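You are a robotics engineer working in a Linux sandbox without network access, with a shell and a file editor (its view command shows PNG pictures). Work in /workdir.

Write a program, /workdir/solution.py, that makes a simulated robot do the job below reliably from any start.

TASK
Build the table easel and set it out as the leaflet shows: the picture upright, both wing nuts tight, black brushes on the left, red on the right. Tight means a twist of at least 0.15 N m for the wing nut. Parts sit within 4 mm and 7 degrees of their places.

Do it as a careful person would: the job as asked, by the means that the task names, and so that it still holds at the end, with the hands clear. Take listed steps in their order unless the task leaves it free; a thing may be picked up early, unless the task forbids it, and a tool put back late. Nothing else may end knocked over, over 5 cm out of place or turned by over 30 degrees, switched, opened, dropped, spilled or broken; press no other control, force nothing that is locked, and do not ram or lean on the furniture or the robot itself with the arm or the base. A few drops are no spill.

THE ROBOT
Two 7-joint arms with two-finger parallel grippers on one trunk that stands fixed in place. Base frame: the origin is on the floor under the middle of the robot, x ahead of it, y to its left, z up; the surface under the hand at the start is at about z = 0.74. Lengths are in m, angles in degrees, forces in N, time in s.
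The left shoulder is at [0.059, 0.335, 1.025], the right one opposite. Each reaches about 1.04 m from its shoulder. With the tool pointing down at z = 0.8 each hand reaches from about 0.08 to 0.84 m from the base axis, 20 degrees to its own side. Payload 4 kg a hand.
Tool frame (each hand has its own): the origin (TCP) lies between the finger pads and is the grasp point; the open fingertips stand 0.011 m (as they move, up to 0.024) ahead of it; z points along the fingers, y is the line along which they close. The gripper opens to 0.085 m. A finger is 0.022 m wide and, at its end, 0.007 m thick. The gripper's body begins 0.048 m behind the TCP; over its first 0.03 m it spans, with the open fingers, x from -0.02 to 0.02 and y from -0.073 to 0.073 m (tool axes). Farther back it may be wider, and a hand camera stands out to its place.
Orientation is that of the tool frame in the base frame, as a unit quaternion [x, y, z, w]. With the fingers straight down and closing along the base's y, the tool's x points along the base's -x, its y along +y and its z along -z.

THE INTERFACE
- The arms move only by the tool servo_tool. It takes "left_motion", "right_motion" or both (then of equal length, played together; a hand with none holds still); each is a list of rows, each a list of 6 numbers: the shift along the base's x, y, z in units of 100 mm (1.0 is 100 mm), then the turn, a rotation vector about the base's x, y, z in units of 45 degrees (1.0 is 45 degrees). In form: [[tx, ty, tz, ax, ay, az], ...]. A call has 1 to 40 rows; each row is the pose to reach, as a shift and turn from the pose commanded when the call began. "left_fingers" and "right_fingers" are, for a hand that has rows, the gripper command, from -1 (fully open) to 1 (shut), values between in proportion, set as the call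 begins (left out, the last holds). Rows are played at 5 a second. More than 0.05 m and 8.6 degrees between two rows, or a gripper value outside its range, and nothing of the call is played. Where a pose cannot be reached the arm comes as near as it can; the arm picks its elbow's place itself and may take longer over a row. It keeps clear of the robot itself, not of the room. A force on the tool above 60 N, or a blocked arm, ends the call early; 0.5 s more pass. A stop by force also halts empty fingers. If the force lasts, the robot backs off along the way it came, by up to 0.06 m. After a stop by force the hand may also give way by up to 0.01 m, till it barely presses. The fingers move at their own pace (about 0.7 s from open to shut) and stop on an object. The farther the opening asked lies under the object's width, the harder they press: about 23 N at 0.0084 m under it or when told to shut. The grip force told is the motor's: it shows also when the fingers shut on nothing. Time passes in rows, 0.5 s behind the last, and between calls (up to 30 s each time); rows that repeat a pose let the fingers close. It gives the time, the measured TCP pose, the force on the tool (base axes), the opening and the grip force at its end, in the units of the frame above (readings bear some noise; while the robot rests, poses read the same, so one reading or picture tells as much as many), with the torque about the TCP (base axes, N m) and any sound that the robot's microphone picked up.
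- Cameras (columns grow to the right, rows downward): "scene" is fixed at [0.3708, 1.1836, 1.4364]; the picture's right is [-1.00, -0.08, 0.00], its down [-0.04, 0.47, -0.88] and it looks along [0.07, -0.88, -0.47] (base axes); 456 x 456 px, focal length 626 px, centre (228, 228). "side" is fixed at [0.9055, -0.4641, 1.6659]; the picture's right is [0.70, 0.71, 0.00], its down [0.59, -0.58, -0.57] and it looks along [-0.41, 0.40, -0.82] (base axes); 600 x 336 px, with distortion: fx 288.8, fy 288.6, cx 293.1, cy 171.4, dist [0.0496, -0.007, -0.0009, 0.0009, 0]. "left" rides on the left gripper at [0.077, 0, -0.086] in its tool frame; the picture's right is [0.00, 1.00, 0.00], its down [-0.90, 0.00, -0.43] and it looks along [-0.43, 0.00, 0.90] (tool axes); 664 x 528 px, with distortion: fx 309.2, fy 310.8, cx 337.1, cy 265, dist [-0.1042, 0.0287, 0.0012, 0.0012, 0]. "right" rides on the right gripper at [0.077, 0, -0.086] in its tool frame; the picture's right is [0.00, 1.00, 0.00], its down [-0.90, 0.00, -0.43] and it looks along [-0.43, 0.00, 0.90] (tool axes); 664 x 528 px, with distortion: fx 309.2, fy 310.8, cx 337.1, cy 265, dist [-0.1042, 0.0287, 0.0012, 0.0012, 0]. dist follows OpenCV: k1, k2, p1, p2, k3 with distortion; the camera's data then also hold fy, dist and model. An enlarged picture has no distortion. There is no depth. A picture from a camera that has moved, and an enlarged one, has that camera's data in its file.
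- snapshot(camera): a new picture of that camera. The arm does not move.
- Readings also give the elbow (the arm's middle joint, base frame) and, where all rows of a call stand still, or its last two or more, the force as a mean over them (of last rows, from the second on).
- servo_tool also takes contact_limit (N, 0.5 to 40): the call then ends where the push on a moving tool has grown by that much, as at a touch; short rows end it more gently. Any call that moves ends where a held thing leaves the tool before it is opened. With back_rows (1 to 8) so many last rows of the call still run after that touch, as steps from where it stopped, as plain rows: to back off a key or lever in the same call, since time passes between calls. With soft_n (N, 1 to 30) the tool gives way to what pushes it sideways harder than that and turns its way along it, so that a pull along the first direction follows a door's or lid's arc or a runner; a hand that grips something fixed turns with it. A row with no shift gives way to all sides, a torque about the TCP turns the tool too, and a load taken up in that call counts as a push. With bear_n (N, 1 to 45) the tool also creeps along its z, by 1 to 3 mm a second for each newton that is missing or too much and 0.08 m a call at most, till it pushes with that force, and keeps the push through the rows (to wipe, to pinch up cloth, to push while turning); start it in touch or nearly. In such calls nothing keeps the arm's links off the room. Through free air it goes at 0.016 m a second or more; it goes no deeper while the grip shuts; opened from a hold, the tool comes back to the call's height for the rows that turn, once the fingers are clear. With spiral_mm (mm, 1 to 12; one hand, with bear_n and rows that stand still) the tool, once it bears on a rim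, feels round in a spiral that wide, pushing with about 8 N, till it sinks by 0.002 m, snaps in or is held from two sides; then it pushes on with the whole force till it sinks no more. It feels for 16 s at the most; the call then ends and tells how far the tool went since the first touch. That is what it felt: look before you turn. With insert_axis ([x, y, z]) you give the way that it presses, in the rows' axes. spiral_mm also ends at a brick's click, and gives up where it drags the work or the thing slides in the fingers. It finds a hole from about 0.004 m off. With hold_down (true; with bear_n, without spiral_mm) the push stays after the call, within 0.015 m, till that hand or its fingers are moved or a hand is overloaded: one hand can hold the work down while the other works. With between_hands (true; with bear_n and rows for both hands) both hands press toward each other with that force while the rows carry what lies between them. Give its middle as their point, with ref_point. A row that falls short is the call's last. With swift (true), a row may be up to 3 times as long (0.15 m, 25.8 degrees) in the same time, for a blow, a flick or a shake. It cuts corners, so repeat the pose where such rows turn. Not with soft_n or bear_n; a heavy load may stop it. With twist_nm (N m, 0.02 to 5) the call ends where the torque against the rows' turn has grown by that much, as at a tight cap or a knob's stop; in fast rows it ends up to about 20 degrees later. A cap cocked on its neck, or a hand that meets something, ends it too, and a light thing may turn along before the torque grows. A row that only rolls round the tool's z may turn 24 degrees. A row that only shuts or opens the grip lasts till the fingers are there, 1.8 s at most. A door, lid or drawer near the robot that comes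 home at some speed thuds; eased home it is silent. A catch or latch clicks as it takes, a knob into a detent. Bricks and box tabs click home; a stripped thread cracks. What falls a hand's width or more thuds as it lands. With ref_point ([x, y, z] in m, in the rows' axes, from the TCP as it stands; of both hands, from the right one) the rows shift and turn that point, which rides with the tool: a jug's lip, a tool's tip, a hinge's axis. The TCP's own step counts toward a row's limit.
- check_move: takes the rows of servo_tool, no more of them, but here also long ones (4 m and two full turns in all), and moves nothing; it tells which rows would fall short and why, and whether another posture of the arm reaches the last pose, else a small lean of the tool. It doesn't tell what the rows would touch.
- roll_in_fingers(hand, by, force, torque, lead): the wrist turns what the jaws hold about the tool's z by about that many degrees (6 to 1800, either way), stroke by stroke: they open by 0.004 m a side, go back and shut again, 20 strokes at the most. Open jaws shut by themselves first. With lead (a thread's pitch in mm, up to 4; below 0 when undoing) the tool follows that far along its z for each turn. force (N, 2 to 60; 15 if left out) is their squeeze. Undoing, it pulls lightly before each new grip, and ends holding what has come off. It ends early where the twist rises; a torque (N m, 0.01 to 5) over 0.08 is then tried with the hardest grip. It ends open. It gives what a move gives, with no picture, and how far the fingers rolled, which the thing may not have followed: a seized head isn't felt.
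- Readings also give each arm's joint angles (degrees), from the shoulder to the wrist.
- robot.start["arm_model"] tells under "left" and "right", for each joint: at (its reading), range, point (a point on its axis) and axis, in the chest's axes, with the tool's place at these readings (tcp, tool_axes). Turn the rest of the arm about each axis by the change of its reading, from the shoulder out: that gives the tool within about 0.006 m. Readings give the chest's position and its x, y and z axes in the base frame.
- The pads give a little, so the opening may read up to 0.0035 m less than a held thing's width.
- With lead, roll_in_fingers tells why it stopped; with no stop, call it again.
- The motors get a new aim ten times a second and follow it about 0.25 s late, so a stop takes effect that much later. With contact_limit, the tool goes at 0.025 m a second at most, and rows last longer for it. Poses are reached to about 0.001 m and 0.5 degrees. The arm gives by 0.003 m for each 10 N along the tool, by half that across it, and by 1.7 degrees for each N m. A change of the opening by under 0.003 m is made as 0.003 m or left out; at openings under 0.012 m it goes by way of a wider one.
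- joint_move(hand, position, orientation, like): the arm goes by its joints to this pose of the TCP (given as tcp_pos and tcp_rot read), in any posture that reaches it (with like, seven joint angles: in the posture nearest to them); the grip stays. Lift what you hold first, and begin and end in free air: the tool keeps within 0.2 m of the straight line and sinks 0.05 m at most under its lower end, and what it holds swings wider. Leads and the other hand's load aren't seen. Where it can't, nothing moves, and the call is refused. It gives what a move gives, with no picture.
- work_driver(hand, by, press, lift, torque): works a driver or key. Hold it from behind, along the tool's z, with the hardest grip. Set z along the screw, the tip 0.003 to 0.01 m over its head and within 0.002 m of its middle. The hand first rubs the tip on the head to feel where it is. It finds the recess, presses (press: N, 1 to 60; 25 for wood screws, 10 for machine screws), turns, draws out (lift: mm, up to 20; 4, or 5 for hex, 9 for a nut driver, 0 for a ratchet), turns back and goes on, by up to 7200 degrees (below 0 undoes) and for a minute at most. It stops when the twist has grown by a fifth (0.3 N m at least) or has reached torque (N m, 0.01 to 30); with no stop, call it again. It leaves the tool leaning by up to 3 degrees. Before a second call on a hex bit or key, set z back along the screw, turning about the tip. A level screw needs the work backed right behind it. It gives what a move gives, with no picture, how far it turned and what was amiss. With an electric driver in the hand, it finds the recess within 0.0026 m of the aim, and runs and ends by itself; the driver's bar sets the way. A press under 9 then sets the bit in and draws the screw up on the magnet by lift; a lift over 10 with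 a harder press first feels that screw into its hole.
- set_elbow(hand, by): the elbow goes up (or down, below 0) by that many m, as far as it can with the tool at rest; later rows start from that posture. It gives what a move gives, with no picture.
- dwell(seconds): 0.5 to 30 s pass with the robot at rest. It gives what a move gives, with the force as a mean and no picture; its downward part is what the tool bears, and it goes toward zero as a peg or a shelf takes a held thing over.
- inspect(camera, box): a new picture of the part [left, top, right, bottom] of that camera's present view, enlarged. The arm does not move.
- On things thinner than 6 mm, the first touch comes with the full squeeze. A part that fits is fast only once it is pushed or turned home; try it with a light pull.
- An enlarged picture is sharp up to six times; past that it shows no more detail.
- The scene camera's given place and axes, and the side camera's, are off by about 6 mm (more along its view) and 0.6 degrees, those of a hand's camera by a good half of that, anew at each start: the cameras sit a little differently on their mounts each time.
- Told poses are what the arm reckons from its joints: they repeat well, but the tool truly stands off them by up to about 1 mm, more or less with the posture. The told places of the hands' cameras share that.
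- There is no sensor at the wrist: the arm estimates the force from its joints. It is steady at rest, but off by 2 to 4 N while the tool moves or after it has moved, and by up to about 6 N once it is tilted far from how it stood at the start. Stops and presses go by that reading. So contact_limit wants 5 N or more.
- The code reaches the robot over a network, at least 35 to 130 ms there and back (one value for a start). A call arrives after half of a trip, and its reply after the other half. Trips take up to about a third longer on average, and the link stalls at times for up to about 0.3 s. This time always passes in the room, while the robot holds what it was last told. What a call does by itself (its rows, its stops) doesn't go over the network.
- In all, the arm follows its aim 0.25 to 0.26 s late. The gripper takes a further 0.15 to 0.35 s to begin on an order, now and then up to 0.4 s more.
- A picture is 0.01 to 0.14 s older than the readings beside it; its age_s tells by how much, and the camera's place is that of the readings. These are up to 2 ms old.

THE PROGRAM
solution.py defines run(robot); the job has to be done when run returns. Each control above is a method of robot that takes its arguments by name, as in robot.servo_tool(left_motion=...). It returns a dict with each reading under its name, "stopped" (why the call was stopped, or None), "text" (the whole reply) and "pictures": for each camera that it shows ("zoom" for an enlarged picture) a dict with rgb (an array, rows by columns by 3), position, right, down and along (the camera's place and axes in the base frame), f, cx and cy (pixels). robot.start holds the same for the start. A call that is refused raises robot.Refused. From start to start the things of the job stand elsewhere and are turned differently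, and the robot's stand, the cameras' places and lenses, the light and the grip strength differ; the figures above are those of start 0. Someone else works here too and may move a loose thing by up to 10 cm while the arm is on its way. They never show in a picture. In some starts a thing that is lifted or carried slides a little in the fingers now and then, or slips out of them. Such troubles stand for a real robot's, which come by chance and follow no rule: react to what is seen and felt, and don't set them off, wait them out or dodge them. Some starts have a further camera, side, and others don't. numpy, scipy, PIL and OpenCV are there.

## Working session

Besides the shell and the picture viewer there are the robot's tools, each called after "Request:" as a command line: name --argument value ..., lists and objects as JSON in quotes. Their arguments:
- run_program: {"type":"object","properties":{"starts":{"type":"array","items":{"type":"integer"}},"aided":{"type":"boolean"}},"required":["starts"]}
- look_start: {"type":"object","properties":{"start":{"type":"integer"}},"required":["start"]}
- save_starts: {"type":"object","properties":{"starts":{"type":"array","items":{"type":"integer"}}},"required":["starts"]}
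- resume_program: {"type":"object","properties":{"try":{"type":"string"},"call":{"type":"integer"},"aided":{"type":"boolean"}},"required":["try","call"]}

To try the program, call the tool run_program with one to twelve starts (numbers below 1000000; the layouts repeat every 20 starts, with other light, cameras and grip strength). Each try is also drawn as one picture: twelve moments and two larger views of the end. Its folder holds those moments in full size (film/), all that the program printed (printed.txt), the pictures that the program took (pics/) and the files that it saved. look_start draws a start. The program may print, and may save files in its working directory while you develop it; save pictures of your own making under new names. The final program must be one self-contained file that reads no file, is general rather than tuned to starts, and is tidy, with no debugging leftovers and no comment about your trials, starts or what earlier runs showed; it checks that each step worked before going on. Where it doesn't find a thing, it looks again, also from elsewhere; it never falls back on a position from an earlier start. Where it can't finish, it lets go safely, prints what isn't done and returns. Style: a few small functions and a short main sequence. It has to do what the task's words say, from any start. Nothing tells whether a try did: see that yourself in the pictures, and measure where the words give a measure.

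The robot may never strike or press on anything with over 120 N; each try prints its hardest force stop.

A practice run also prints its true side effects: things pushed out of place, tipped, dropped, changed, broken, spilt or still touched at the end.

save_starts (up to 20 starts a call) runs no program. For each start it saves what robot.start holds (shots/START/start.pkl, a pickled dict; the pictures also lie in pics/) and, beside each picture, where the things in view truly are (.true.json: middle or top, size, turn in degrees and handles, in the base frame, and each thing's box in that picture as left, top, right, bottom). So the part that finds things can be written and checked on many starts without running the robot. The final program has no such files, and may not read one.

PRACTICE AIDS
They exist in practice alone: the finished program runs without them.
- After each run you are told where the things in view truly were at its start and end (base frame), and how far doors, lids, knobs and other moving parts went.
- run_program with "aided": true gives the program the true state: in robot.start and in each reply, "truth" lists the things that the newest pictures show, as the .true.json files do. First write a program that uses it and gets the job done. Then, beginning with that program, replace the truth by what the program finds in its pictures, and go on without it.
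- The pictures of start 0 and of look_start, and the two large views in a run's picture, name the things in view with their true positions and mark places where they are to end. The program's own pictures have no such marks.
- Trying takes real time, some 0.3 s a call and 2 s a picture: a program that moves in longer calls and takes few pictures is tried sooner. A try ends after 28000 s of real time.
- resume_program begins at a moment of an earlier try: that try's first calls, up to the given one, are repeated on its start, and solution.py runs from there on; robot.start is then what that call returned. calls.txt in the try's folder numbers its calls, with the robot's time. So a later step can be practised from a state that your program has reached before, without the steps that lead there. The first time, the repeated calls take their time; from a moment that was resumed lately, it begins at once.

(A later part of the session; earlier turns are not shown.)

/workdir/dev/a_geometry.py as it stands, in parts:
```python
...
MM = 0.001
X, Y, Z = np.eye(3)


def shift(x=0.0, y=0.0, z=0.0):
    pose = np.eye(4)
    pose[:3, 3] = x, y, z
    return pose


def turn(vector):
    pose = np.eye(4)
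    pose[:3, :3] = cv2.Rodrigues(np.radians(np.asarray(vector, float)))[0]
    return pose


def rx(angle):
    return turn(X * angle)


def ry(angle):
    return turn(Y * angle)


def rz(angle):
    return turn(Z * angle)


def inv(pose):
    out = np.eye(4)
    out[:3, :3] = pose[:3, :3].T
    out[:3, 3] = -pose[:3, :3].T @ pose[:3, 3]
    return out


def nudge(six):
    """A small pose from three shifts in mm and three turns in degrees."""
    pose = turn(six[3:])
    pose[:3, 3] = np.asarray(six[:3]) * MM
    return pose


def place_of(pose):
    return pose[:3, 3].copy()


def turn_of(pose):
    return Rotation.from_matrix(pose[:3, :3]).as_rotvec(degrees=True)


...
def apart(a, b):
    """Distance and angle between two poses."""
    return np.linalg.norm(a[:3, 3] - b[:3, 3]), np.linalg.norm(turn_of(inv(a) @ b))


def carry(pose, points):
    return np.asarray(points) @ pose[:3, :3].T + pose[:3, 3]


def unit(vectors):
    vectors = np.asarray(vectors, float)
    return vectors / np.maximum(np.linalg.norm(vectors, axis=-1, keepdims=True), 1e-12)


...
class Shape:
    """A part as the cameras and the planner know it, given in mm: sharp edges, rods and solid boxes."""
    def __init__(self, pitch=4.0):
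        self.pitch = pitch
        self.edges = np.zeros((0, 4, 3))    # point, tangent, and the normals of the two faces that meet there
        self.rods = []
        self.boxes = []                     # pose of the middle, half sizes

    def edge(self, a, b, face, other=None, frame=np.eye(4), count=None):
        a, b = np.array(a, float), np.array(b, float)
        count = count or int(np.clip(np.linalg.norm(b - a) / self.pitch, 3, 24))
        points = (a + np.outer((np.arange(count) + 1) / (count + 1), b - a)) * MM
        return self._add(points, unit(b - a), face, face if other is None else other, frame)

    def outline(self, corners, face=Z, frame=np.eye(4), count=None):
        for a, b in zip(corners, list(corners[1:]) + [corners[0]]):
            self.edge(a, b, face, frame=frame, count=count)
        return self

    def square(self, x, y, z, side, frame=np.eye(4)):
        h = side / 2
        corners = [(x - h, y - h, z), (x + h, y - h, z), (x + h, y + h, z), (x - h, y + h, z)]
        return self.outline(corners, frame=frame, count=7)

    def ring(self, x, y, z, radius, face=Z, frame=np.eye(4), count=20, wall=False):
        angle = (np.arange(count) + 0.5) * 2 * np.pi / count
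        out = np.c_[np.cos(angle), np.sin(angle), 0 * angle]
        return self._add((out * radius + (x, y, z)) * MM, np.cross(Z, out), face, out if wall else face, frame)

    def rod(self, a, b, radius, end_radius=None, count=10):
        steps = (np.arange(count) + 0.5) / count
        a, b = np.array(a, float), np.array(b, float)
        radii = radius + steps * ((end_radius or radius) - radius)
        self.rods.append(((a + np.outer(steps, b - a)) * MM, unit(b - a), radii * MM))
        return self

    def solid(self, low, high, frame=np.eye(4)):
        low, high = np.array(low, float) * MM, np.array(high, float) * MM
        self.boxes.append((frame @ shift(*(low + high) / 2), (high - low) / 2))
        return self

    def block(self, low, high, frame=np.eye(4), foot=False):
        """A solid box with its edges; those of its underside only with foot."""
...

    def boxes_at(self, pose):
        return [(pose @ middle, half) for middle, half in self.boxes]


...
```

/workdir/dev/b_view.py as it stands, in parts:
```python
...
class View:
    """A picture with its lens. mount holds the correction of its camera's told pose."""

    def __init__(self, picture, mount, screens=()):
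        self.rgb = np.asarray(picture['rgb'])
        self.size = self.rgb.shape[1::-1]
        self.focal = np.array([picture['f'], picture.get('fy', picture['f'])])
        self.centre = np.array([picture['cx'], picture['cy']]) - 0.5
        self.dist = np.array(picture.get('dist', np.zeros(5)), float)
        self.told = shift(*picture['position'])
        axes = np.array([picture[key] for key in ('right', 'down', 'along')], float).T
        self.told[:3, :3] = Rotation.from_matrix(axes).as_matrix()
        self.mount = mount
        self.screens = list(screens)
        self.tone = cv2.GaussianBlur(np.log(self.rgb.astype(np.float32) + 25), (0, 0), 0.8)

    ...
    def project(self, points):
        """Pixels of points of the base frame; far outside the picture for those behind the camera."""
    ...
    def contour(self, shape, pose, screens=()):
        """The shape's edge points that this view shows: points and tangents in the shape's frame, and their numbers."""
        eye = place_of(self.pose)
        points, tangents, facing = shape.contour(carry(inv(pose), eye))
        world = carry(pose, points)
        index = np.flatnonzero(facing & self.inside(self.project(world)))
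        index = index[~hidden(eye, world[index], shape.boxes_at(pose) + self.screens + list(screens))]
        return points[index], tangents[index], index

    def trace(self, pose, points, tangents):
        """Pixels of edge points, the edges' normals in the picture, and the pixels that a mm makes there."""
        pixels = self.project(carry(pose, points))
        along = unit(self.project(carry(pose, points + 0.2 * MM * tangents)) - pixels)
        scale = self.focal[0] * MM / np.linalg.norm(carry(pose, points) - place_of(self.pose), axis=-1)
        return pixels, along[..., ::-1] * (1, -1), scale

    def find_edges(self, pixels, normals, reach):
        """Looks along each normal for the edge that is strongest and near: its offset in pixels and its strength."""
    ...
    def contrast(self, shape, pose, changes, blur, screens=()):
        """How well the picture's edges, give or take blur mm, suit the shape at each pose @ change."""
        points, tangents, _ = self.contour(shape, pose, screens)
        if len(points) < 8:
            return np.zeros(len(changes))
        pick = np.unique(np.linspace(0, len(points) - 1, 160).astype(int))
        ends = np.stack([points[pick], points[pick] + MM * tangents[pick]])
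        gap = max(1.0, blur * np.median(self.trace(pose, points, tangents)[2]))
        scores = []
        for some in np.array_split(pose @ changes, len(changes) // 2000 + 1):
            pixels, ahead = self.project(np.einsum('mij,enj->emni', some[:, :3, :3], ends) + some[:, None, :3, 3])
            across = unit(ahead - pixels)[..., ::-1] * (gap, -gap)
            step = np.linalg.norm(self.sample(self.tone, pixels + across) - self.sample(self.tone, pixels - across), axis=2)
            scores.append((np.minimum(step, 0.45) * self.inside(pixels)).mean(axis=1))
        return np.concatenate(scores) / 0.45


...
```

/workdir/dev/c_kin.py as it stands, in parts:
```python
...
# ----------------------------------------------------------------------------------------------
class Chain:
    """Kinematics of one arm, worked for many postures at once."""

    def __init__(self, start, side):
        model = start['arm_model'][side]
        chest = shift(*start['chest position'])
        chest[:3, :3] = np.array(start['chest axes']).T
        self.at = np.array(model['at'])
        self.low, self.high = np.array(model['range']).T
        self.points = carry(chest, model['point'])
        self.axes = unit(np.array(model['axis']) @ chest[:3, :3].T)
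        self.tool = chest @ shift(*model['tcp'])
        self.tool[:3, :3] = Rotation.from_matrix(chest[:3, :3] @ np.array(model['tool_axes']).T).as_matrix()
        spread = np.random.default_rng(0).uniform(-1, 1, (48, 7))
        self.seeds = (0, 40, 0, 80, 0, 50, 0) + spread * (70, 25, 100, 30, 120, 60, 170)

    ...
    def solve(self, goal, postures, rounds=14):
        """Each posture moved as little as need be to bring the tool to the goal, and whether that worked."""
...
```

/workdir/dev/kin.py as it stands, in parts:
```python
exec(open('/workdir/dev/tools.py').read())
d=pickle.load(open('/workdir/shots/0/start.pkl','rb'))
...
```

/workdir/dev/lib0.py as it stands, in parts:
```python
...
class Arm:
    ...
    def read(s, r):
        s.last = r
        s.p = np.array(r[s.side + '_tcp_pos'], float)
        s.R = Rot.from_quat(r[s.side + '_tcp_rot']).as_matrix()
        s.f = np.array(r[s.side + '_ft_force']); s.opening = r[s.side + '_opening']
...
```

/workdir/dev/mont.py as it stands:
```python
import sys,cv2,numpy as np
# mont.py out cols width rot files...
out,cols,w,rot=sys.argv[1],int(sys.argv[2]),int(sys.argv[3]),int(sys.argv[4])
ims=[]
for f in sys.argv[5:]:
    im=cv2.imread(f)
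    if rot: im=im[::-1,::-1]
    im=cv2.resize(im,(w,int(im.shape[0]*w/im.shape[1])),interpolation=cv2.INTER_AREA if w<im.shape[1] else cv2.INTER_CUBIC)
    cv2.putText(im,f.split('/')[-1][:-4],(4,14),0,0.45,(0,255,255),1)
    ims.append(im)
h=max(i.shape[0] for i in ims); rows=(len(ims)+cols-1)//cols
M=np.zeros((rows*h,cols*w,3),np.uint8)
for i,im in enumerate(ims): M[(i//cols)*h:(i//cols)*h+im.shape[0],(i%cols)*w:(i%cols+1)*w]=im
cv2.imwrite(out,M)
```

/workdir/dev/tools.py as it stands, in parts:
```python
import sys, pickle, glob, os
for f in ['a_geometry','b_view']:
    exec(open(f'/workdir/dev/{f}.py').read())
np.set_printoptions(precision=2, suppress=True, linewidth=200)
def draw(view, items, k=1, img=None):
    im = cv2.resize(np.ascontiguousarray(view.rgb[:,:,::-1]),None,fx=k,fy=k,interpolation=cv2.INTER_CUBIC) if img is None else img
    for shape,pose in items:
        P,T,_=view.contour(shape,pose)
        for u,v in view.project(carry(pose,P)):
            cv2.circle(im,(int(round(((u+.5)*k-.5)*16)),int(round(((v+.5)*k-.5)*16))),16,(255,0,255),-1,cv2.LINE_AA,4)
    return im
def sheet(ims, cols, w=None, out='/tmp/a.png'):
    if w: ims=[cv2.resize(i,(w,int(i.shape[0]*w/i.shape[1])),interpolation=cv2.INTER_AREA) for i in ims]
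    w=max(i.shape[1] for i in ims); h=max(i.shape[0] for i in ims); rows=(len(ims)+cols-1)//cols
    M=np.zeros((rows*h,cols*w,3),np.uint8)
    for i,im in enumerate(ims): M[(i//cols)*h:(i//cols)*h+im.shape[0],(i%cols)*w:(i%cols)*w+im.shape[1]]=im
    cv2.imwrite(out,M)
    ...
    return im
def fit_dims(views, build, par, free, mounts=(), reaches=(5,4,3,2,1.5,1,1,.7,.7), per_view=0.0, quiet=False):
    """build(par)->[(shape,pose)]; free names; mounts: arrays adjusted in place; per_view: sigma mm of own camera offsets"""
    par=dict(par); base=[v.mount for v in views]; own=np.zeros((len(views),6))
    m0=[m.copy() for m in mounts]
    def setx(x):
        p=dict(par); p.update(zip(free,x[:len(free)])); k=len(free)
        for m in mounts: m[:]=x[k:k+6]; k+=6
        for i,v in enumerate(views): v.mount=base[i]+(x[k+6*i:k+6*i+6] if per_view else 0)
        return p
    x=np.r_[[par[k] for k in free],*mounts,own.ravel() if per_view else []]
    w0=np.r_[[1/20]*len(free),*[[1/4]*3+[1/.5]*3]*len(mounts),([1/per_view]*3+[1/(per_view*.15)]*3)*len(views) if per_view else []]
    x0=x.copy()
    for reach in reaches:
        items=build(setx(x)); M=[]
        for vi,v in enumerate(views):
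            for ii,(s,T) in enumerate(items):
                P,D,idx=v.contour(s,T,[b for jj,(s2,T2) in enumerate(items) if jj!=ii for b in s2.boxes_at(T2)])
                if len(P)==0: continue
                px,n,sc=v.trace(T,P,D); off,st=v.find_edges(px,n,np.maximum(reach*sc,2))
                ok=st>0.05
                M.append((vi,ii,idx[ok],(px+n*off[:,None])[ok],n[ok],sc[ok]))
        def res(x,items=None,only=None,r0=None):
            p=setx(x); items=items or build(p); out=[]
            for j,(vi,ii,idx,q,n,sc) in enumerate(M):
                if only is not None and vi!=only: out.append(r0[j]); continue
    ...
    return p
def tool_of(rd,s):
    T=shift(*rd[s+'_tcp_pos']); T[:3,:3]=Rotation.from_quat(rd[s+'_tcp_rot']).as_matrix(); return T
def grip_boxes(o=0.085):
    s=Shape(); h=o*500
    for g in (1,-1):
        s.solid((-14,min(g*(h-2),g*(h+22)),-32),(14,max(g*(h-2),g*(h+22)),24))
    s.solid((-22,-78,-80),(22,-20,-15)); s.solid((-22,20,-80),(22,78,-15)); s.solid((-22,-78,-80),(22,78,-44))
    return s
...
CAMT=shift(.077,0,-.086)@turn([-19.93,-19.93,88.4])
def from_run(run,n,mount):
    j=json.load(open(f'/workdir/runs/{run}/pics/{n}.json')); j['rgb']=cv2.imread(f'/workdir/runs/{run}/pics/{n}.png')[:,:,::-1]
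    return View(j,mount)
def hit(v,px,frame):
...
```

```bash
cd /workdir
cat > /tmp/l.py <<'EOF'
import json,glob,pickle
for n in range(20):
    T={}
    for f in glob.glob(f'shots/{n}/pics/*.true.json'):
        for t in json.load(open(f))['things']: T.setdefault(t['name'],set()).add((*t['centre'],t['yaw']+90,t['foot_top_z'][0]))
    s=pickle.load(open(f'shots/{n}/start.pkl','rb'))
    g=lambda k:sorted(T.get(k,[]))
    b=g('easel base')[0]
    print(n,'B',b[0],b[1],b[3],b[4],'L',[x[:2]+x[3:4] for x in g('easel ledge')],'R',[x[:2]+x[3:4] for x in g('four well china palette')],'pots',[x[:2] for x in g('blue water pot')],'hz',round(s['left_tcp_pos'][2],2),round(s['right_tcp_pos'][2],2),s['chest position'][2],'side' in s['pictures'])
EOF
python3 /tmp/l.py; python3 dev/mont.py /tmp/a.png 5 380 1 $(for n in $(seq 0 19); do echo shots/$n/pics/000_right.png; done)
```

```text
0 B 0.531 0.049 4.0 0.74 L [(0.549, 0.364, 1.0)] R [(0.541, -0.24, 0.0)] pots [(0.358, -0.309), (0.731, -0.359)] hz 0.99 1.09 1.0247 True
1 B 0.499 0.053 6.0 0.74 L [(0.481, 0.362, 4.0)] R [(0.495, -0.242, -1.0)] pots [(0.492, -0.468), (0.687, -0.4)] hz 1.04 1.06 1.0249 True
2 B 0.61 -0.09 1.0 0.74 L [(0.586, 0.201, -1.0)] R [(0.591, -0.39, 0.0)] pots [(0.412, -0.382), (0.794, -0.44)] hz 1.02 1.1 1.0249 True
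3 B 0.477 -0.024 1.0 0.74 L [(0.45, 0.289, 2.0)] R [(0.437, -0.371, 5.0)] pots [(0.279, -0.163), (0.646, -0.299)] hz 1.01 1.08 1.0248 True
4 B 0.505 -0.09 0.0 0.74 L [(0.491, 0.197, -2.0)] R [(0.489, -0.409, 1.0)] pots [(0.352, -0.19), (0.676, -0.208)] hz 0.99 1.05 1.0247 True
5 B 0.461 -0.004 -1.0 0.74 L [(0.458, 0.302, 3.0)] R [(0.441, -0.29, 0.0)] pots [(0.477, -0.543), (0.628, -0.307)] hz 1.03 1.06 1.0248 True
6 B 0.515 -0.038 8.0 0.74 L [(0.487, 0.283, 0.0)] R [(0.491, -0.34, 0.0)] pots [(0.504, -0.518), (0.692, -0.445)] hz 1.0 1.0 1.0247 True
7 B 0.487 -0.046 3.0 0.74 L [(0.503, 0.249, 2.0)] R [(0.494, -0.348, 0.0)] pots [(0.659, -0.116), (0.782, 0.01)] hz 1.0 1.01 1.0249 True
8 B 0.465 0.117 -6.0 0.74 L [(0.429, 0.425, 0.0)] R [(0.441, -0.19, 0.0)] pots [(0.282, -0.007), (0.301, -0.386)] hz 1.04 1.03 1.0247 True
9 B 0.604 0.015 -5.0 0.74 L [(0.598, 0.328, 1.0)] R [(0.591, -0.29, 0.0)] pots [(0.438, -0.08), (0.653, -0.496)] hz 1.08 1.04 1.0247 True
10 B 0.531 0.027 1.0 0.74 L [(0.528, 0.333, 5.0)] R [(0.54, -0.278, 0.0)] pots [(0.377, -0.097), (0.744, -0.298)] hz 1.0 1.03 1.0249 True
11 B 0.489 -0.042 4.0 0.74 L [(0.5, 0.272, 9.0)] R [(0.467, -0.34, 0.0)] pots [(0.666, -0.124), (0.723, -0.428)] hz 1.02 1.05 1.0248 True
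12 B 0.382 -0.093 -4.0 0.74 L [(0.398, 0.198, 1.0)] R [(0.372, -0.39, -2.0)] pots [(0.599, -0.435), (0.699, -0.085)] hz 1.02 1.05 1.0248 True
13 B 0.414 -0.043 7.0 0.74 L [(0.388, 0.257, 2.0)] R [(0.391, -0.34, 0.0)] pots [(0.473, -0.479), (0.696, -0.538)] hz 1.07 1.07 1.0248 True
14 B 0.471 0.124 0.0 0.74 L [(0.445, 0.425, -4.0)] R [(0.441, -0.19, 0.0)] pots [(0.297, 0.047), (0.557, -0.354)] hz 1.0 1.06 1.0246 True
15 B 0.397 -0.035 -2.0 0.74 L [(0.374, 0.282, 2.0)] R [(0.391, -0.34, 0.0)] pots [(0.219, -0.509), (0.582, -0.292)] hz 0.99 1.05 1.0246 True
16 B 0.404 -0.036 7.0 0.74 L [(0.4, 0.26, 0.0)] R [(0.391, -0.34, 0.0)] pots [(0.283, -0.361), (0.553, -0.504)] hz 1.0 1.01 1.0248 True
17 B 0.575 0.006 0.0 0.74 L [(0.585, 0.302, 2.0)] R [(0.591, -0.29, 0.0)] pots [(0.75, -0.1), (0.786, -0.334)] hz 1.06 1.04 1.0246 True
18 B 0.566 -0.037 5.0 0.74 L [(0.537, 0.276, -2.0)] R [(0.514, -0.346, 0.0)] pots [(0.719, -0.269), (0.77, -0.377)] hz 1.01 1.07 1.0248 True
19 B 0.419 -0.047 6.0 0.74 L [(0.391, 0.267, 4.0)] R [(0.391, -0.34, 0.0)] pots [(0.583, -0.424), (0.592, -0.272)] hz 1.08 1.04 1.0248 True
```

View /tmp/a.png

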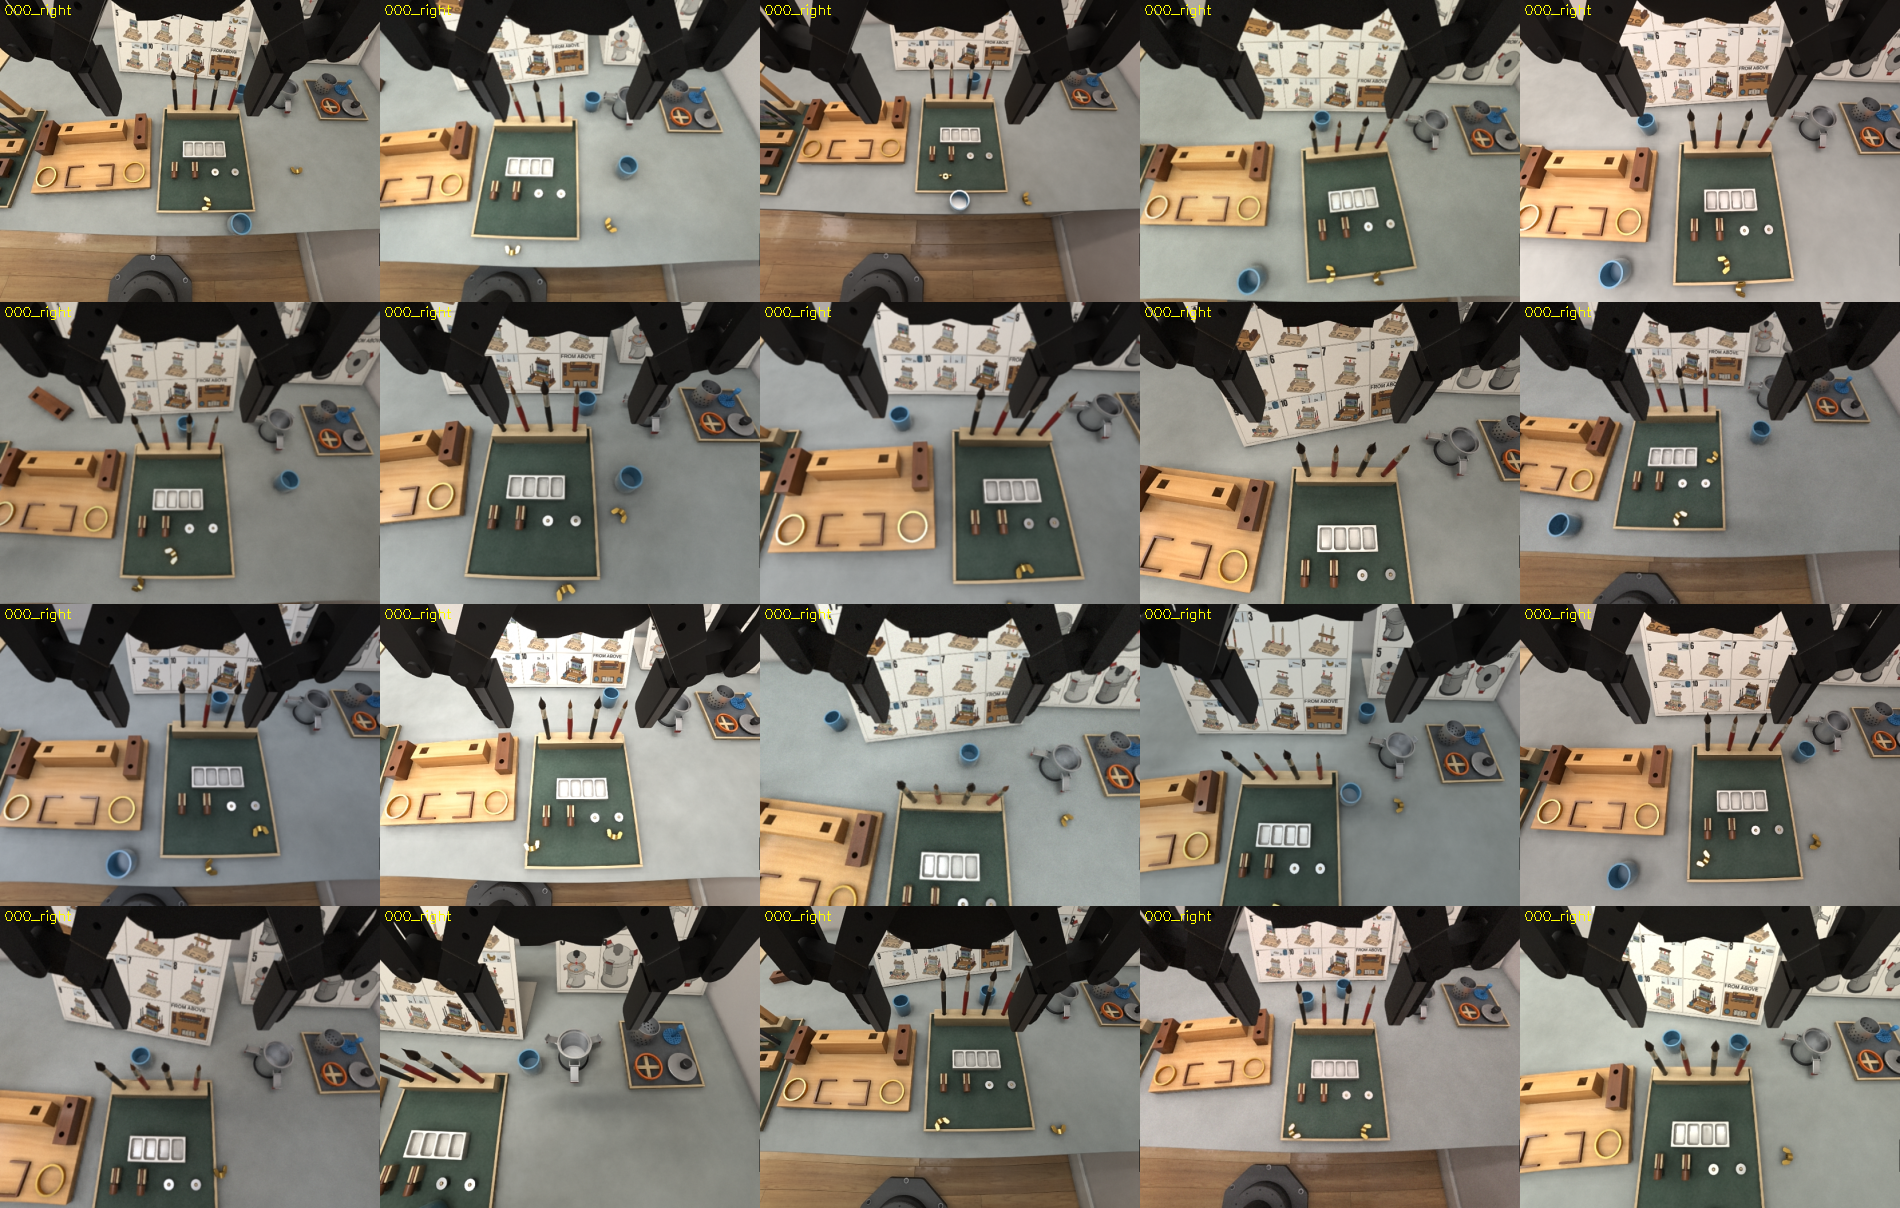

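```bash
cd /workdir; cat > /tmp/w.py <<'EOF'
exec(open('dev/tools.py').read())
L=pickle.load(open('runs/007_start0/walk.pkl','rb'))
for h in ('left','right'):
  A=tool_of(L[0][0],h); EA=[];EB=[]
  for a,m,b in L:
    r=m[h+'_motion'][-1]
    def ap(T):
        P=turn(np.array(r[3:])*45)@T; P[:3,3]=T[:3,3]+np.array(r[:3])/10; return P
    A=ap(A); P=ap(tool_of(a,h)); T=tool_of(b,h)
    EA.append(np.r_[(T[:3,3]-P[:3,3])*1000,turn_of(T@inv(P))]); EB.append(np.r_[(T[:3,3]-A[:3,3])*1000,turn_of(T@inv(A))])
  print(h,'from measured',np.std(EA,0),'accumulated',np.std(EB,0),np.mean(EB,0))
print(np.array(EB)[::4])
G=pickle.load(open('dev/grip.pkl','rb')); print([(i,g[0],g[1],g[2]['right_opening']) for i,g in enumerate(G)])
EOF
python3 /tmp/w.py
```

```text
left from measured [0.46 0.28 0.49 0.17 0.15 0.16] accumulated [0.33 0.25 0.37 0.12 0.14 0.13] [ 0.32 -0.32  0.41  0.02  0.01 -0.02]
right from measured [0.38 0.62 0.48 0.23 0.16 0.17] accumulated [0.32 0.4  0.33 0.15 0.12 0.14] [-0.08 -0.05 -0.16  0.03  0.02 -0.01]
[[ 0.09  0.01 -0.25 -0.16  0.25  0.01]
 [ 0.34  0.02  0.07  0.05  0.03  0.12]
 [-0.05  0.15 -0.66 -0.    0.11 -0.2 ]
 [-0.33 -0.26 -0.04 -0.07 -0.15 -0.13]
 [-0.18 -0.75 -0.2   0.2   0.02 -0.04]
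 [-0.27 -0.75  0.52  0.05 -0.03  0.1 ]
 [-0.32  0.59 -0.55 -0.05  0.01 -0.03]
 [-0.41 -0.14 -0.32  0.24 -0.05  0.05]
 [ 0.36 -0.69 -0.26  0.    0.09  0.06]
 [-0.08 -0.3   0.3   0.13  0.15 -0.16]
 [-0.01  0.35 -0.25 -0.28  0.14 -0.13]
 [-0.4  -0.18 -0.25  0.19  0.09  0.29]]
[(0, '', 'right', 0.0853), (1, '', 'right', 0.0853), (2, '', 'right', 0.0853), (3, '', 'right', 0.0853), (4, '', 'right', 0.0853), (5, '', 'right', 0.0853), (6, '', 'right', 0.0853), (7, '', 'right', 0.0853), (8, '', 'right', 0.0853), (9, '', 'right', 0.0853), (10, '', 'right', 0.0853), (11, 'side', 'left', 0.0853), (12, 'own', 'right', 0.0853), (13, 'side', 'left', 0.0853), (14, 'own', 'right', 0.0481), (15, 'side', 'left', 0.0853), (16, 'own', 'right', 0.0181), (17, 'side', 'left', 0.0853), (18, 'own', 'right', 0.0), (19, 'front', 'left', 0.0853), (20, 'front', 'left', 0.0853), (21, 'front', 'left', 0.0853), (22, 'front', 'left', 0.0853)]
```

```bash
cd /workdir; cat > /tmp/w.py <<'EOF'
exec(open('dev/tools.py').read())
mounts=pickle.load(open('dev/mounts0.pkl','rb'))
G=pickle.load(open('dev/grip.pkl','rb'))
def gripper(opening):
    half=opening/MM/2
    tip=np.sqrt(57**2-(half-5)**2)-32.5
    s=Shape(2)
    s.solid=lambda *a,**k: Shape.solid(s,*a,**k)
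    B=lambda lo,hi,frame=np.eye(4): s.block(lo,hi,frame,foot=True)
    for side in (rz(0),rz(180)):
        B((-11,half,tip-38),(11,half+7.5,tip),side)
        B((-8,half+7,tip-38),(8,half+14,tip-19),side)
        B((-14,half+3,tip-58),(14,half+31,tip-40),side)
        lean=np.degrees(np.arcsin((half-5)/57))
        B((-19.5,-6,-6),(19.5,6,62),side@shift(0,.0127,-.077)@rx(-lean))
        B((-14,-6,-6),(14,20,50),side@shift(0,.0306,-.0835)@rx(-lean))
    B((-20,-37,-92),(20,37,-48))
    B((-38,-38,-150),(38,38,-84))
    B((-55,-20,-128),(-20,20,-78))
    B((63,-22,-122),(100,22,-80))
    return s
ims=[]
for i in (11,13,17,19,21,22,12,14,16):
    n,h,rd,p=G[i]; v=View(p,mounts[h])
    if n=='side': T=View(G[i+1][3],mounts['right']).told@inv(CAMT); o=G[i+1][2]['right_opening']
    elif n=='own': T=v.told@inv(CAMT); o=rd['right_opening']
    else: T=shift(.45,-.05,1.02)@rz(-90)@ry(180); o={19:0,21:.048,22:.085}[i]
    im=draw(v,[(gripper(o),T)]); im=(255*(im/255)**.6).astype(np.uint8)
    if n!='own':
        u,w=v.project(carry(T,[0,0,-.05])).astype(int); u=np.clip(u,166,664-166); w=np.clip(w,132,528-132)
        v2=draw(v,[(gripper(o),T)],2); im=(255*(v2[2*w-264:2*w+264,2*u-332:2*u+332]/255)**.6).astype(np.uint8)
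    ims.append(im)
sheet(ims,3,560)
EOF
python3 /tmp/w.py
```

```text
(no output)
```

View /tmp/a.png

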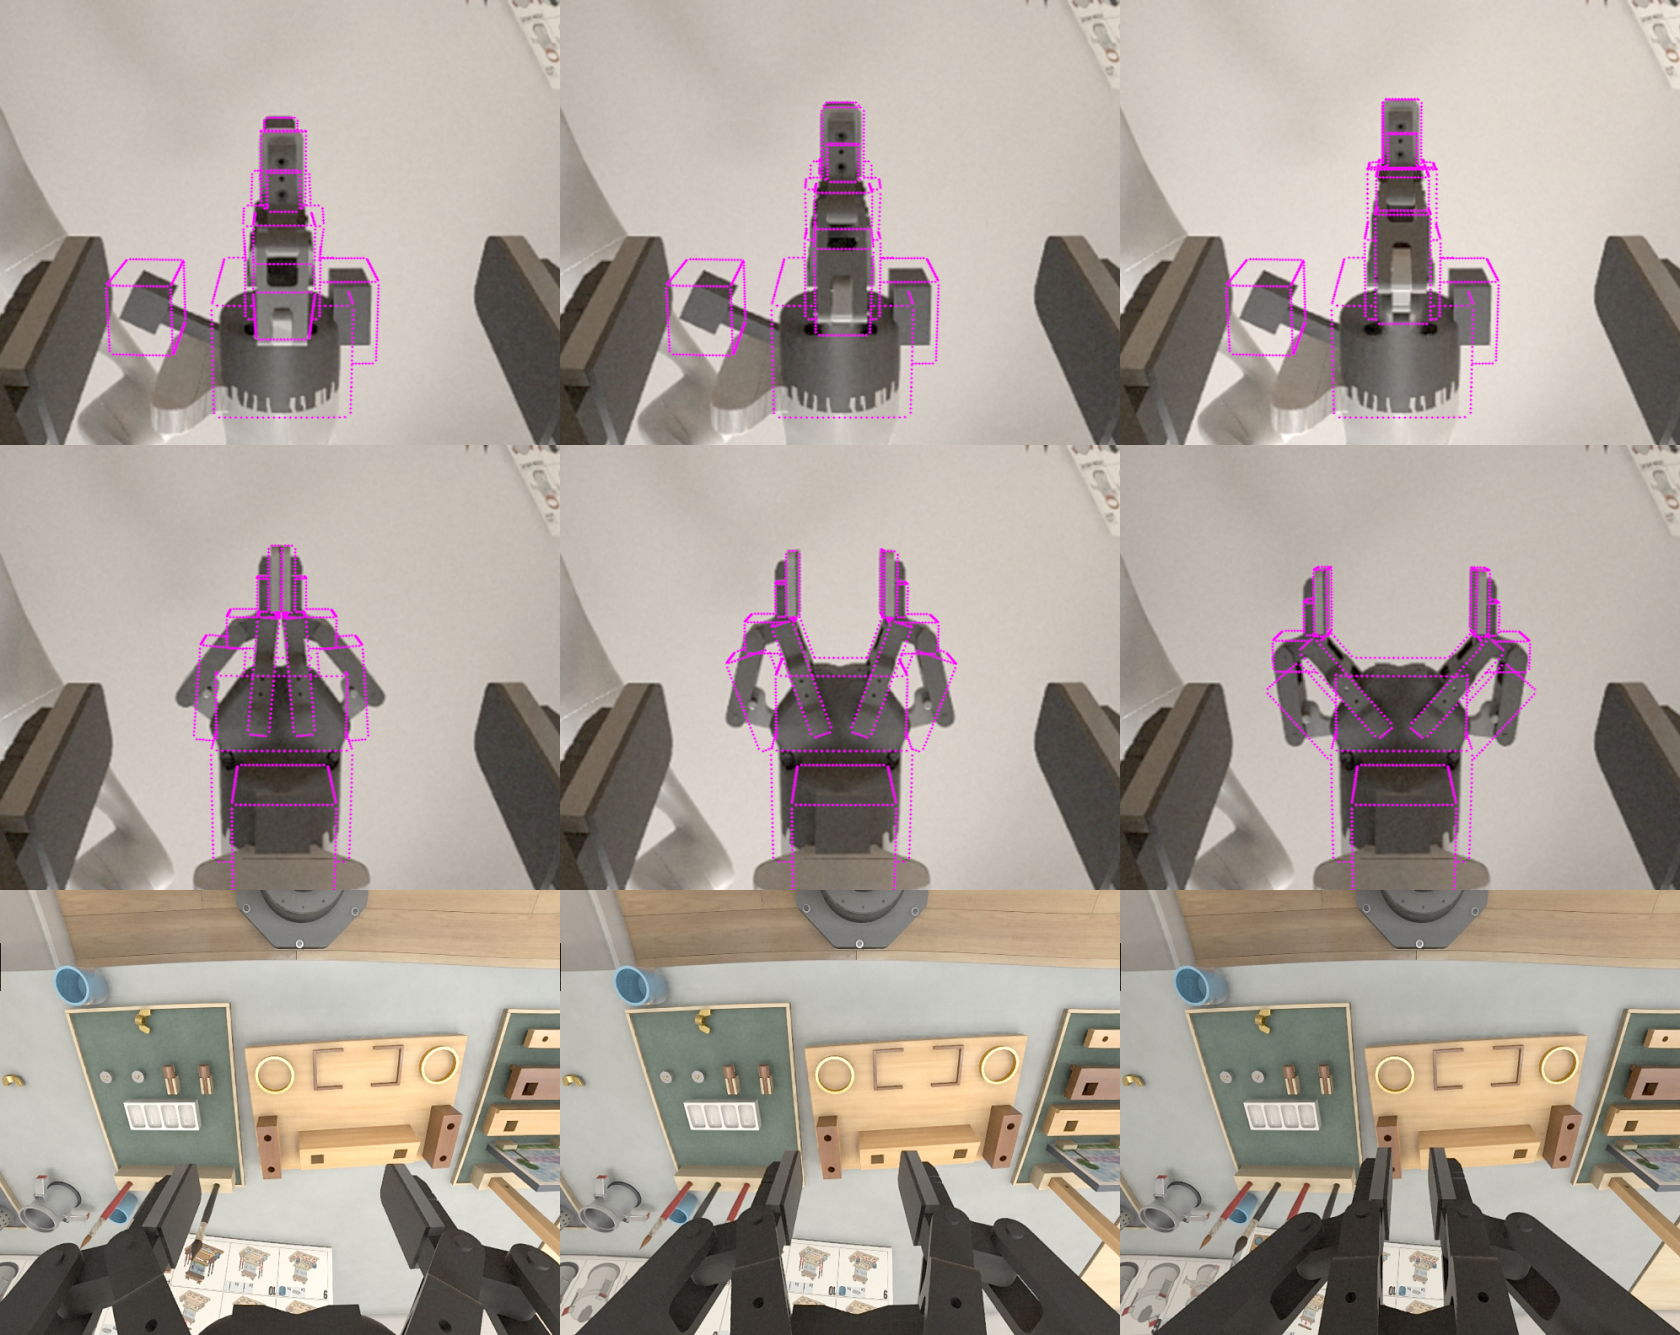

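```bash
cd /workdir; python3 - <<'EOF'
s=open('dev/a_geometry.py').read()
s=s.replace("""        self.boxes = []                     # pose of the middle, half sizes
""","""        self.boxes = NO_BOXES
""")
s=s.replace("""X, Y, Z = np.eye(3)
""","""X, Y, Z = np.eye(3)
NO_BOXES = np.zeros((0, 4, 4))      # a box is the matrix that maps the cube from -1 to 1 onto it
""")
s=s.replace("""        self.boxes.append((frame @ shift(*(low + high) / 2), (high - low) / 2))
""","""        self.boxes = np.concatenate([self.boxes, [frame @ shift(*(low + high) / 2) @ np.diag([*(high - low) / 2, 1])]])
""")
i=s.index("\n    def boxes_at")
s=s[:i]+'''

def corners_of(boxes):
    cube = np.array([(x, y, z, 1) for x in (-1, 1) for y in (-1, 1) for z in (-1, 1)])
    return np.einsum('mij,nj->mni', boxes[:, :3], cube).reshape(-1, 3)


def hidden(eye, points, boxes):
    """Which of the points lie behind one of the boxes, seen from the eye."""
    local = np.linalg.inv(boxes)
    start = (local[:, :3, :3] @ eye + local[:, :3, 3])[:, :, None]
    way = local[:, :3, :3] @ (points - eye).T
    way[np.abs(way) < 1e-9] = 1e-9
    half = 1 - 0.3 * MM / np.linalg.norm(boxes[:, :3, :3], axis=1)[:, :, None]
    middle, width = -start / way, half / np.abs(way)
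    enter, leave = (middle - width).max(axis=1), (middle + width).min(axis=1)
    return ((enter < leave) & (enter > 0) & (enter < 0.995)).any(axis=0)


def clearance(some, others, enough=0.03):
    """The least gap between two sets of boxes, below 0 where they overlap, and no more than enough."""
    reach = [np.abs(boxes[:, :3, :3]).sum(axis=2) for boxes in (some, others)]
    between = others[None, :, :3, 3] - some[:, None, :3, 3]
    i, j = np.nonzero((np.abs(between) < reach[0][:, None] + reach[1][None] + enough).all(axis=2))
    a, b = some[i, :3, :3].transpose(0, 2, 1), others[j, :3, :3].transpose(0, 2, 1)
    axes = unit(np.concatenate([a, b, np.cross(a[:, :, None], b[:, None]).reshape(-1, 9, 3) + 1e-11], axis=1))
    widths = np.abs(axes @ np.concatenate([a, b], axis=1).transpose(0, 2, 1)).sum(axis=2)
    return (np.abs(np.einsum('nkj,nj->nk', axes, between[i, j])) - widths).max(axis=1).min(initial=enough)
'''
s=s.replace('''def carry(pose, points):''','''def moved(pose, by):
    """The pose shifted along the base frame's axes."""
    return shift(*by) @ pose


def line(a, b, step, angle=8.0):
    """Poses on the straight way from a to b, b included, no farther apart than a step and an angle."""
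    distance, twist = apart(a, b)
    count = int(max(1, np.ceil(distance / step - 1e-6), np.ceil(twist / angle - 1e-6)))
    way, axis = place_of(b) - place_of(a), turn_of(inv(a) @ b)
    return [moved(a, way * part) @ turn(axis * part) for part in np.arange(1, count + 1) / count]


def carry(pose, points):''')
open('dev/a_geometry.py','w').write(s)

s=open('dev/b_view.py').read()
s=s.replace("screens=()","screens=NO_BOXES").replace("self.screens = list(screens)","self.screens = screens")
s=s.replace("shape.boxes_at(pose) + self.screens + list(screens))","np.concatenate([pose @ shape.boxes, self.screens, screens]))")
s=s.replace("""points and tangents in the shape's frame, and their numbers.""","""points and tangents in the shape's frame.""")
s=s.replace("return points[index], tangents[index], index","return points[index], tangents[index]").replace("points, tangents, _ = self.contour","points, tangents = self.contour")
s+='''

def edge_errors(view, shape, pose, reach, screens):
    """How far the picture's edges lie off the shape's, in mm, and how that changes with its pose and the camera's."""
    points, tangents = view.contour(shape, pose, screens)
    if len(points) == 0:
        return np.zeros(0), np.zeros((0, 12)), np.zeros(0), np.zeros(0, bool)
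    pixels, normals, scale = view.trace(pose, points, tangents)
    offset, strength = view.find_edges(pixels, normals, np.maximum(reach * scale, 2))
    steps = [nudge(step) for step in 0.01 * np.eye(6)]
    poses = [pose @ step for step in steps] + [view.pose @ inv(step) @ inv(view.pose) @ pose for step in steps]
    slopes = np.stack([((view.project(carry(other, points)) - pixels) * normals).sum(axis=1) for other in poses], 1)
    return offset / scale, 100 * slopes / scale[:, None], np.hypot(0.12, 0.3 / scale), strength > 0.05


def refine(views, shape, pose, spread, reaches=(3, 2, 1, 0.7), screens=NO_BOXES, mount_spread=(0,) * 6):
    """Fits the pose to the views' edges; spread is how far off it may be, in mm and degrees, as for nudge.

    With mount_spread the mount that the views share is fitted too. Gives the pose and the share of the
    shape's edges that the views bear out."""
    spread = np.maximum(np.r_[spread, mount_spread], 1e-3)
    total, support = np.zeros(12), 0.0
    for reach in reaches:
        errors, slopes, noise, seen = map(np.concatenate, zip(*[
            edge_errors(view, shape, pose @ nudge(total[:6]), reach, screens) for view in views]))
        if len(errors) < 6:
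            return pose, 0.0
        trust = seen / noise ** 2 * min(1, 60 * len(views) / len(errors))
        step = np.zeros(12)
        for width in [0.7] * 3 + [0.3] * 5:
            weights = trust / (1 + ((errors - slopes @ step) / np.maximum(width * reach, 1.5 * noise)) ** 2) ** 2
            step = np.linalg.solve(slopes.T @ (slopes * weights[:, None]) + np.diag(spread ** -2),
                                   slopes.T @ (weights * errors) - total / spread ** 2)
        total += step
        views[0].mount += step[6:] * any(mount_spread)
        support = np.mean(seen & (np.abs(errors - slopes @ step) < 0.25 + 1.5 * noise))
    return pose @ nudge(total[:6]), support
'''
open('dev/b_view.py','w').write(s)

s=open('dev/c_kin.py').read()
s=s.replace("""        self.points = carry""","""        self.low, self.high = np.maximum(self.low, EASY_RANGE[0]), np.minimum(self.high, EASY_RANGE[1])
        self.points = carry""")
s=s.replace('''class Chain:''','''EASY_RANGE = np.array([(-125, -50, -125, 2, -150, -10, -175), (125, 126, 125, 145, 150, 117, 175)])


class Chain:''')
s=s.replace("""spread * (70, 25, 100, 30, 120, 60, 170)""","""spread * (60, 20, 80, 25, 80, 25, 170)""").replace("(0, 40, 0, 80, 0, 50, 0)","(0, 30, 0, 80, 0, 60, 0)")
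open('dev/c_kin.py','w').write(s)
EOF
cat > dev/d_parts.py <<'EOF'


# ----------------------------------------------------------------------------------------------
# The kit, in mm. Each part's frame has x away from the robot, y to the left and z up as it is laid out.
# ----------------------------------------------------------------------------------------------
SIDES = {'right': -1, 'left': 1}
SOCKETS = shift(0.0572, 0, 0.055) @ ry(11)      # the top of the leaning block, in the base's frame
FOOT = SOCKETS @ shift(z=-0.030)                # midway between the feet of the uprights
CAMERA = shift(0.077, 0, -0.086) @ turn([-19.93, -19.93, 88.4])
FULL_OPENING = 0.0853


def at(x=0.0, y=0.0, z=0.0):
    """A shift given in mm."""
    return shift(x * MM, y * MM, z * MM)


def base_shape():
    shape = Shape(8).block((-100, -150, 0), (100, 150, 18.4)).block((-21, -85, -40), (21, 85, 0), SOCKETS)
    for side in (-1, 1):
        shape.square(0, 60 * side, 0, 18.6, SOCKETS)
        shape.block((0, 128.2 * side - 14, 18), (90, 128.2 * side + 14, 53.6))
        shape.ring(18, 128.2 * side, 53.6, 5.4, count=12).ring(72, 128.2 * side, 53.6, 5.4, count=12)
        shape.solid((-88, 112 * side - 26, 18), (-36, 112 * side + 26, 19))
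    return shape


def tray_shape(front, holder_x, holder_size):
    shape = Shape(10).solid((front, -115, 0), (front + 300, 115, 6))
    for inset in (0, 5):
        x0, x1, y = front + inset, front + 300 - inset, 115 - inset
        shape.outline([(x0, -y, 9.6), (x1, -y, 9.6), (x1, y, 9.6), (x0, y, 9.6)])
    for x in (front, front + 295):
        shape.solid((x, -115, 0), (x + 5, 115, 10))
    for y in (-115, 110):
        shape.solid((front, y, 0), (front + 300, y + 5, 10))
    width, length, height = holder_size
    return shape.block((holder_x - width / 2, -length / 2, 6), (holder_x + width / 2, length / 2, height))


def wood_tray_shape():
    shape = tray_shape(-165, 108, (32.8, 168, 32.5))
    for x in (40, 62):
        shape.solid((x, -62, 6), (x + 8, -38, 25.5)).solid((x, 38, 6), (x + 8, 62, 25.5))
    return shape


def small_tray_shape():
    shape = tray_shape(-156, 117, (30, 200, 37.5))
    return shape.solid((-60, 18, 6), (-36, 32, 23)).solid((-60, 68, 6), (-36, 82, 23))


def upright_shape():
    shape = Shape(8).block((-9, -9, 0), (9, 9, 201), foot=True).solid((-7, -7, 201), (7, 7, 205))
    shape.ring(0, 0, 0, 3.1, frame=at(-9, 0, 50) @ ry(-90), count=12)
    return shape.rod((0, 0, 207), (0, 0, 223), 2.8, count=5).solid((-2, -2, 205), (2, 2, 226))


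def peg_shape():
    shape = Shape().rod((-14, 0, 0), (-1, 0, 0), 7).rod((2, 0, 0), (23, 0, 0), 3).solid((-16, -5, -5), (0, 5, 5))
    return shape.ring(0, 0, 0, 6.8, frame=ry(90), wall=True).ring(0, 0, 0, 6.6, frame=at(-16) @ ry(-90), wall=True)


def slider_shape(length, thickness, lip):
    """The ledge or the clamp bar: a slat with two square holes and a lip along its front."""
    shape = Shape(6).block((-24, -length / 2, 0), (24, length / 2, thickness), foot=True)
    shape.block((-24, -length / 2, lip[0]), (-20, length / 2, lip[1]))
    return shape.square(7, 60, thickness, 19.2).square(7, -60, thickness, 19.2)


def rail_shape():
    return Shape(6).block((-12, -80, 0), (12, 80, 10), foot=True).ring(0, 60, 10, 3.66).ring(0, -60, 10, 3.66)


def nut_shape():
    shape = Shape(2).rod((0, 0, 1), (0, 0, 8), 7, count=5).solid((-4.5, -4.5, 0), (4.5, 4.5, 9))
    shape.ring(0, 0, 0, 6.9, face=-Z, wall=True).ring(0, 0, 9, 6.9, wall=True).ring(0, 0, 9, 2.7, count=8)
    wing = np.array([(7, 2), (13, 5), (16, 15.3), (15.3, 17.2), (13, 18.1), (10, 18), (8.2, 16.5), (5.8, 9)])
    for side in (rz(0), rz(180)):
        shape.solid((-2, 8.5, 6), (2, 13.5, 17), side)
        for a, b in zip(wing, wing[1:]):
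            count = int(np.ceil(np.linalg.norm(b - a) / 1.5))
            shape.edge((2, *a), (2, *b), X, frame=side, count=count).edge((-2, *a), (-2, *b), -X, frame=side, count=count)
    return shape


def pot_shape():
    shape = Shape().ring(0, 0, 42, 22, count=36).ring(0, 0, 42, 20, count=36).rod((0, 0, 4), (0, 0, 38), 22)
    for yaw in (0, 45, 90, 135):
        shape.solid((-20, -8.4, 0), (20, 8.4, 41), rz(yaw))
    return shape


def brush_shape():
    shape = Shape().rod((0, 0, 4), (0, 0, 35), 4.0, 4.46, count=8).rod((0, 0, 35), (0, 0, 60), 4.46, 4.8, count=6)
    shape.rod((0, 0, 60), (0, 0, 85), 4.8, 5.3, count=6).rod((0, 0, 85), (0, 0, 110), 5.3, 4.9, count=6)
    return shape.solid((-3, -3, 0), (3, 3, 168))


SHAPES = {
    'base': base_shape(), 'wood tray': wood_tray_shape(), 'small tray': small_tray_shape(),
    'upright': upright_shape(), 'peg': peg_shape(), 'ledge': slider_shape(190, 16, (16, 23)),
    'picture': Shape(6).block((-6, -74, 0), (6, 74, 105), foot=True), 'clamp bar': slider_shape(170, 14.2, (-7, 0)),
    'head rail': rail_shape(), 'washer': Shape().ring(0, 0, 2, 9, count=32).ring(0, 0, 2, 3.4).solid((-6, -6, 0), (6, 6, 2)),
    'nut': nut_shape(), 'palette': Shape(5).block((-23, -55, 0), (23, 55, 16), foot=True), 'pot': pot_shape(),
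    'brush': brush_shape(),
}

# Where the parts are packed, in their tray's frame.
PACKED = {
    'wood tray': [('upright', at(108, -60, 6)), ('upright', at(108, 60, 6)), ('ledge', at(0, 0, 6)),
                  ('picture', at(55, 0, 6)), ('clamp bar', at(-65, 0, 14.4)), ('head rail', at(-128, 0, 13))],
    'small tray': [('peg', at(-62, 75, 21)), ('peg', at(-62, 25, 21)), ('washer', at(-61, -25, 15)),
                   ('washer', at(-61, -75, 15)), ('palette', at(0, 0, 6))]
                  + [('brush', at(117, y, 6)) for y in (75, 25, -25, -75)],
}


def finger_tip(opening):
    """How far the fingertips stand ahead of the TCP, in mm."""
    return np.sqrt(57 ** 2 - (opening / MM / 2 - 5) ** 2) - 32.7


@functools.lru_cache(maxsize=None)
def gripper_boxes(opening):
    """The gripper, its camera and the wrist in the tool's frame."""
    half, tip, shape = opening / MM / 2, finger_tip(opening), Shape()
    lean = np.degrees(np.arcsin((half - 5) / 57))
    for side in (rz(0), rz(180)):
        shape.solid((-11, half, tip - 38), (11, half + 7.3, tip), side)
        shape.solid((-8, half + 7, tip - 38), (8, half + 13.5, tip - 5), side)
        shape.solid((-14, half + 3, tip - 58), (14, half + 31, tip - 39), side)
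        shape.solid((-19.5, -6, -6), (19.5, 6, 62), side @ at(0, 12.7, -77) @ rx(-lean))
        shape.solid((-14, -7, -48), (14, 8, 0), side @ at(0, half + 26, tip - 49) @ rx(36 - 0.85 * lean))
    shape.solid((-20, -37, -92), (20, 37, -48)).solid((-55, -20, -128), (-20, 20, -78)).solid((63, -22, -122), (100, 22, -80))
    shape.solid((-38, -38, -150), (38, 38, -90)).solid((-45, -45, -345), (45, 45, -150))
    return shape.solid((45, -47, -185), (75, 47, -150)).boxes
EOF
sed -i '1i import functools\n' dev/a_geometry.py
python3 - <<'EOF'
s=open('/workdir/dev/tools.py').read()
s=s.replace("for f in ['a_geometry','b_view']:\n    exec(open(f'/workdir/dev/{f}.py').read())","for f in sorted(glob.glob('/workdir/dev/[a-z]_*.py')):\n    exec(compile(open(f).read(),f,'exec'))")
s=s.replace("P,T,_=view.contour(shape,pose)","P,T=view.contour(shape,pose)")
i=s.index('def fit_dims'); j=s.index('def tool_of')
fd=s[i:j].replace("P,D,idx=v.contour(s,T,[b for jj,(s2,T2) in enumerate(items) if jj!=ii for b in s2.boxes_at(T2)])","P,D=v.contour(s,T,np.concatenate([NO_BOXES]+[T2@s2.boxes for jj,(s2,T2) in enumerate(items) if jj!=ii])); A=s.contour(carry(inv(T),place_of(v.pose)))[0]; idx=np.array([np.abs(A-p_).sum(1).argmin() for p_ in P],int)")
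k=s.index('def grip_boxes'); l=s.index('import json')
s=s[:i]+fd+s[j:k]+s[l:]
s=s.replace("    return View(j,mount)","    return View(j,mount)")
s+='''
def draw_boxes(view,boxes,im,k=1,col=(0,255,0)):
    C=corners_of(boxes).reshape(-1,8,3)
    for c in C:
        for a in range(8):
            for b in (1,2,4):
                if a&b: continue
                P=np.linspace(c[a],c[a|b],8)
                if carry(inv(view.pose),P)[:,2].min()<0.01: continue
                cv2.polylines(im,[((view.project(P)+.5)*k).astype(np.int32)],False,col,1,cv2.LINE_AA)
    return im
'''
open('/workdir/dev/tools.py','w').write(s)
EOF
cat > /tmp/w.py <<'EOF'
exec(open('dev/tools.py').read())
mounts=pickle.load(open('dev/mounts0.pkl','rb'))
G=pickle.load(open('dev/grip.pkl','rb'))
ims=[]
for i in (19,22,12,16):
    n,h,rd,p=G[i]; v=View(p,mounts[h])
    if n=='own': T=v.told@inv(CAMT); o=rd['right_opening']
    else: T=shift(.45,-.05,1.02)@rz(-90)@ry(180); o={19:0,21:.048,22:.085}[i]
    im=(255*(v.rgb[:,:,::-1]/255)**.6).astype(np.uint8).copy(); draw_boxes(v,T@gripper_boxes(o)[:11],im)
    ims.append(im[200:])
sheet(ims,2)
EOF
python3 /tmp/w.py
```

```text
(no output)
```

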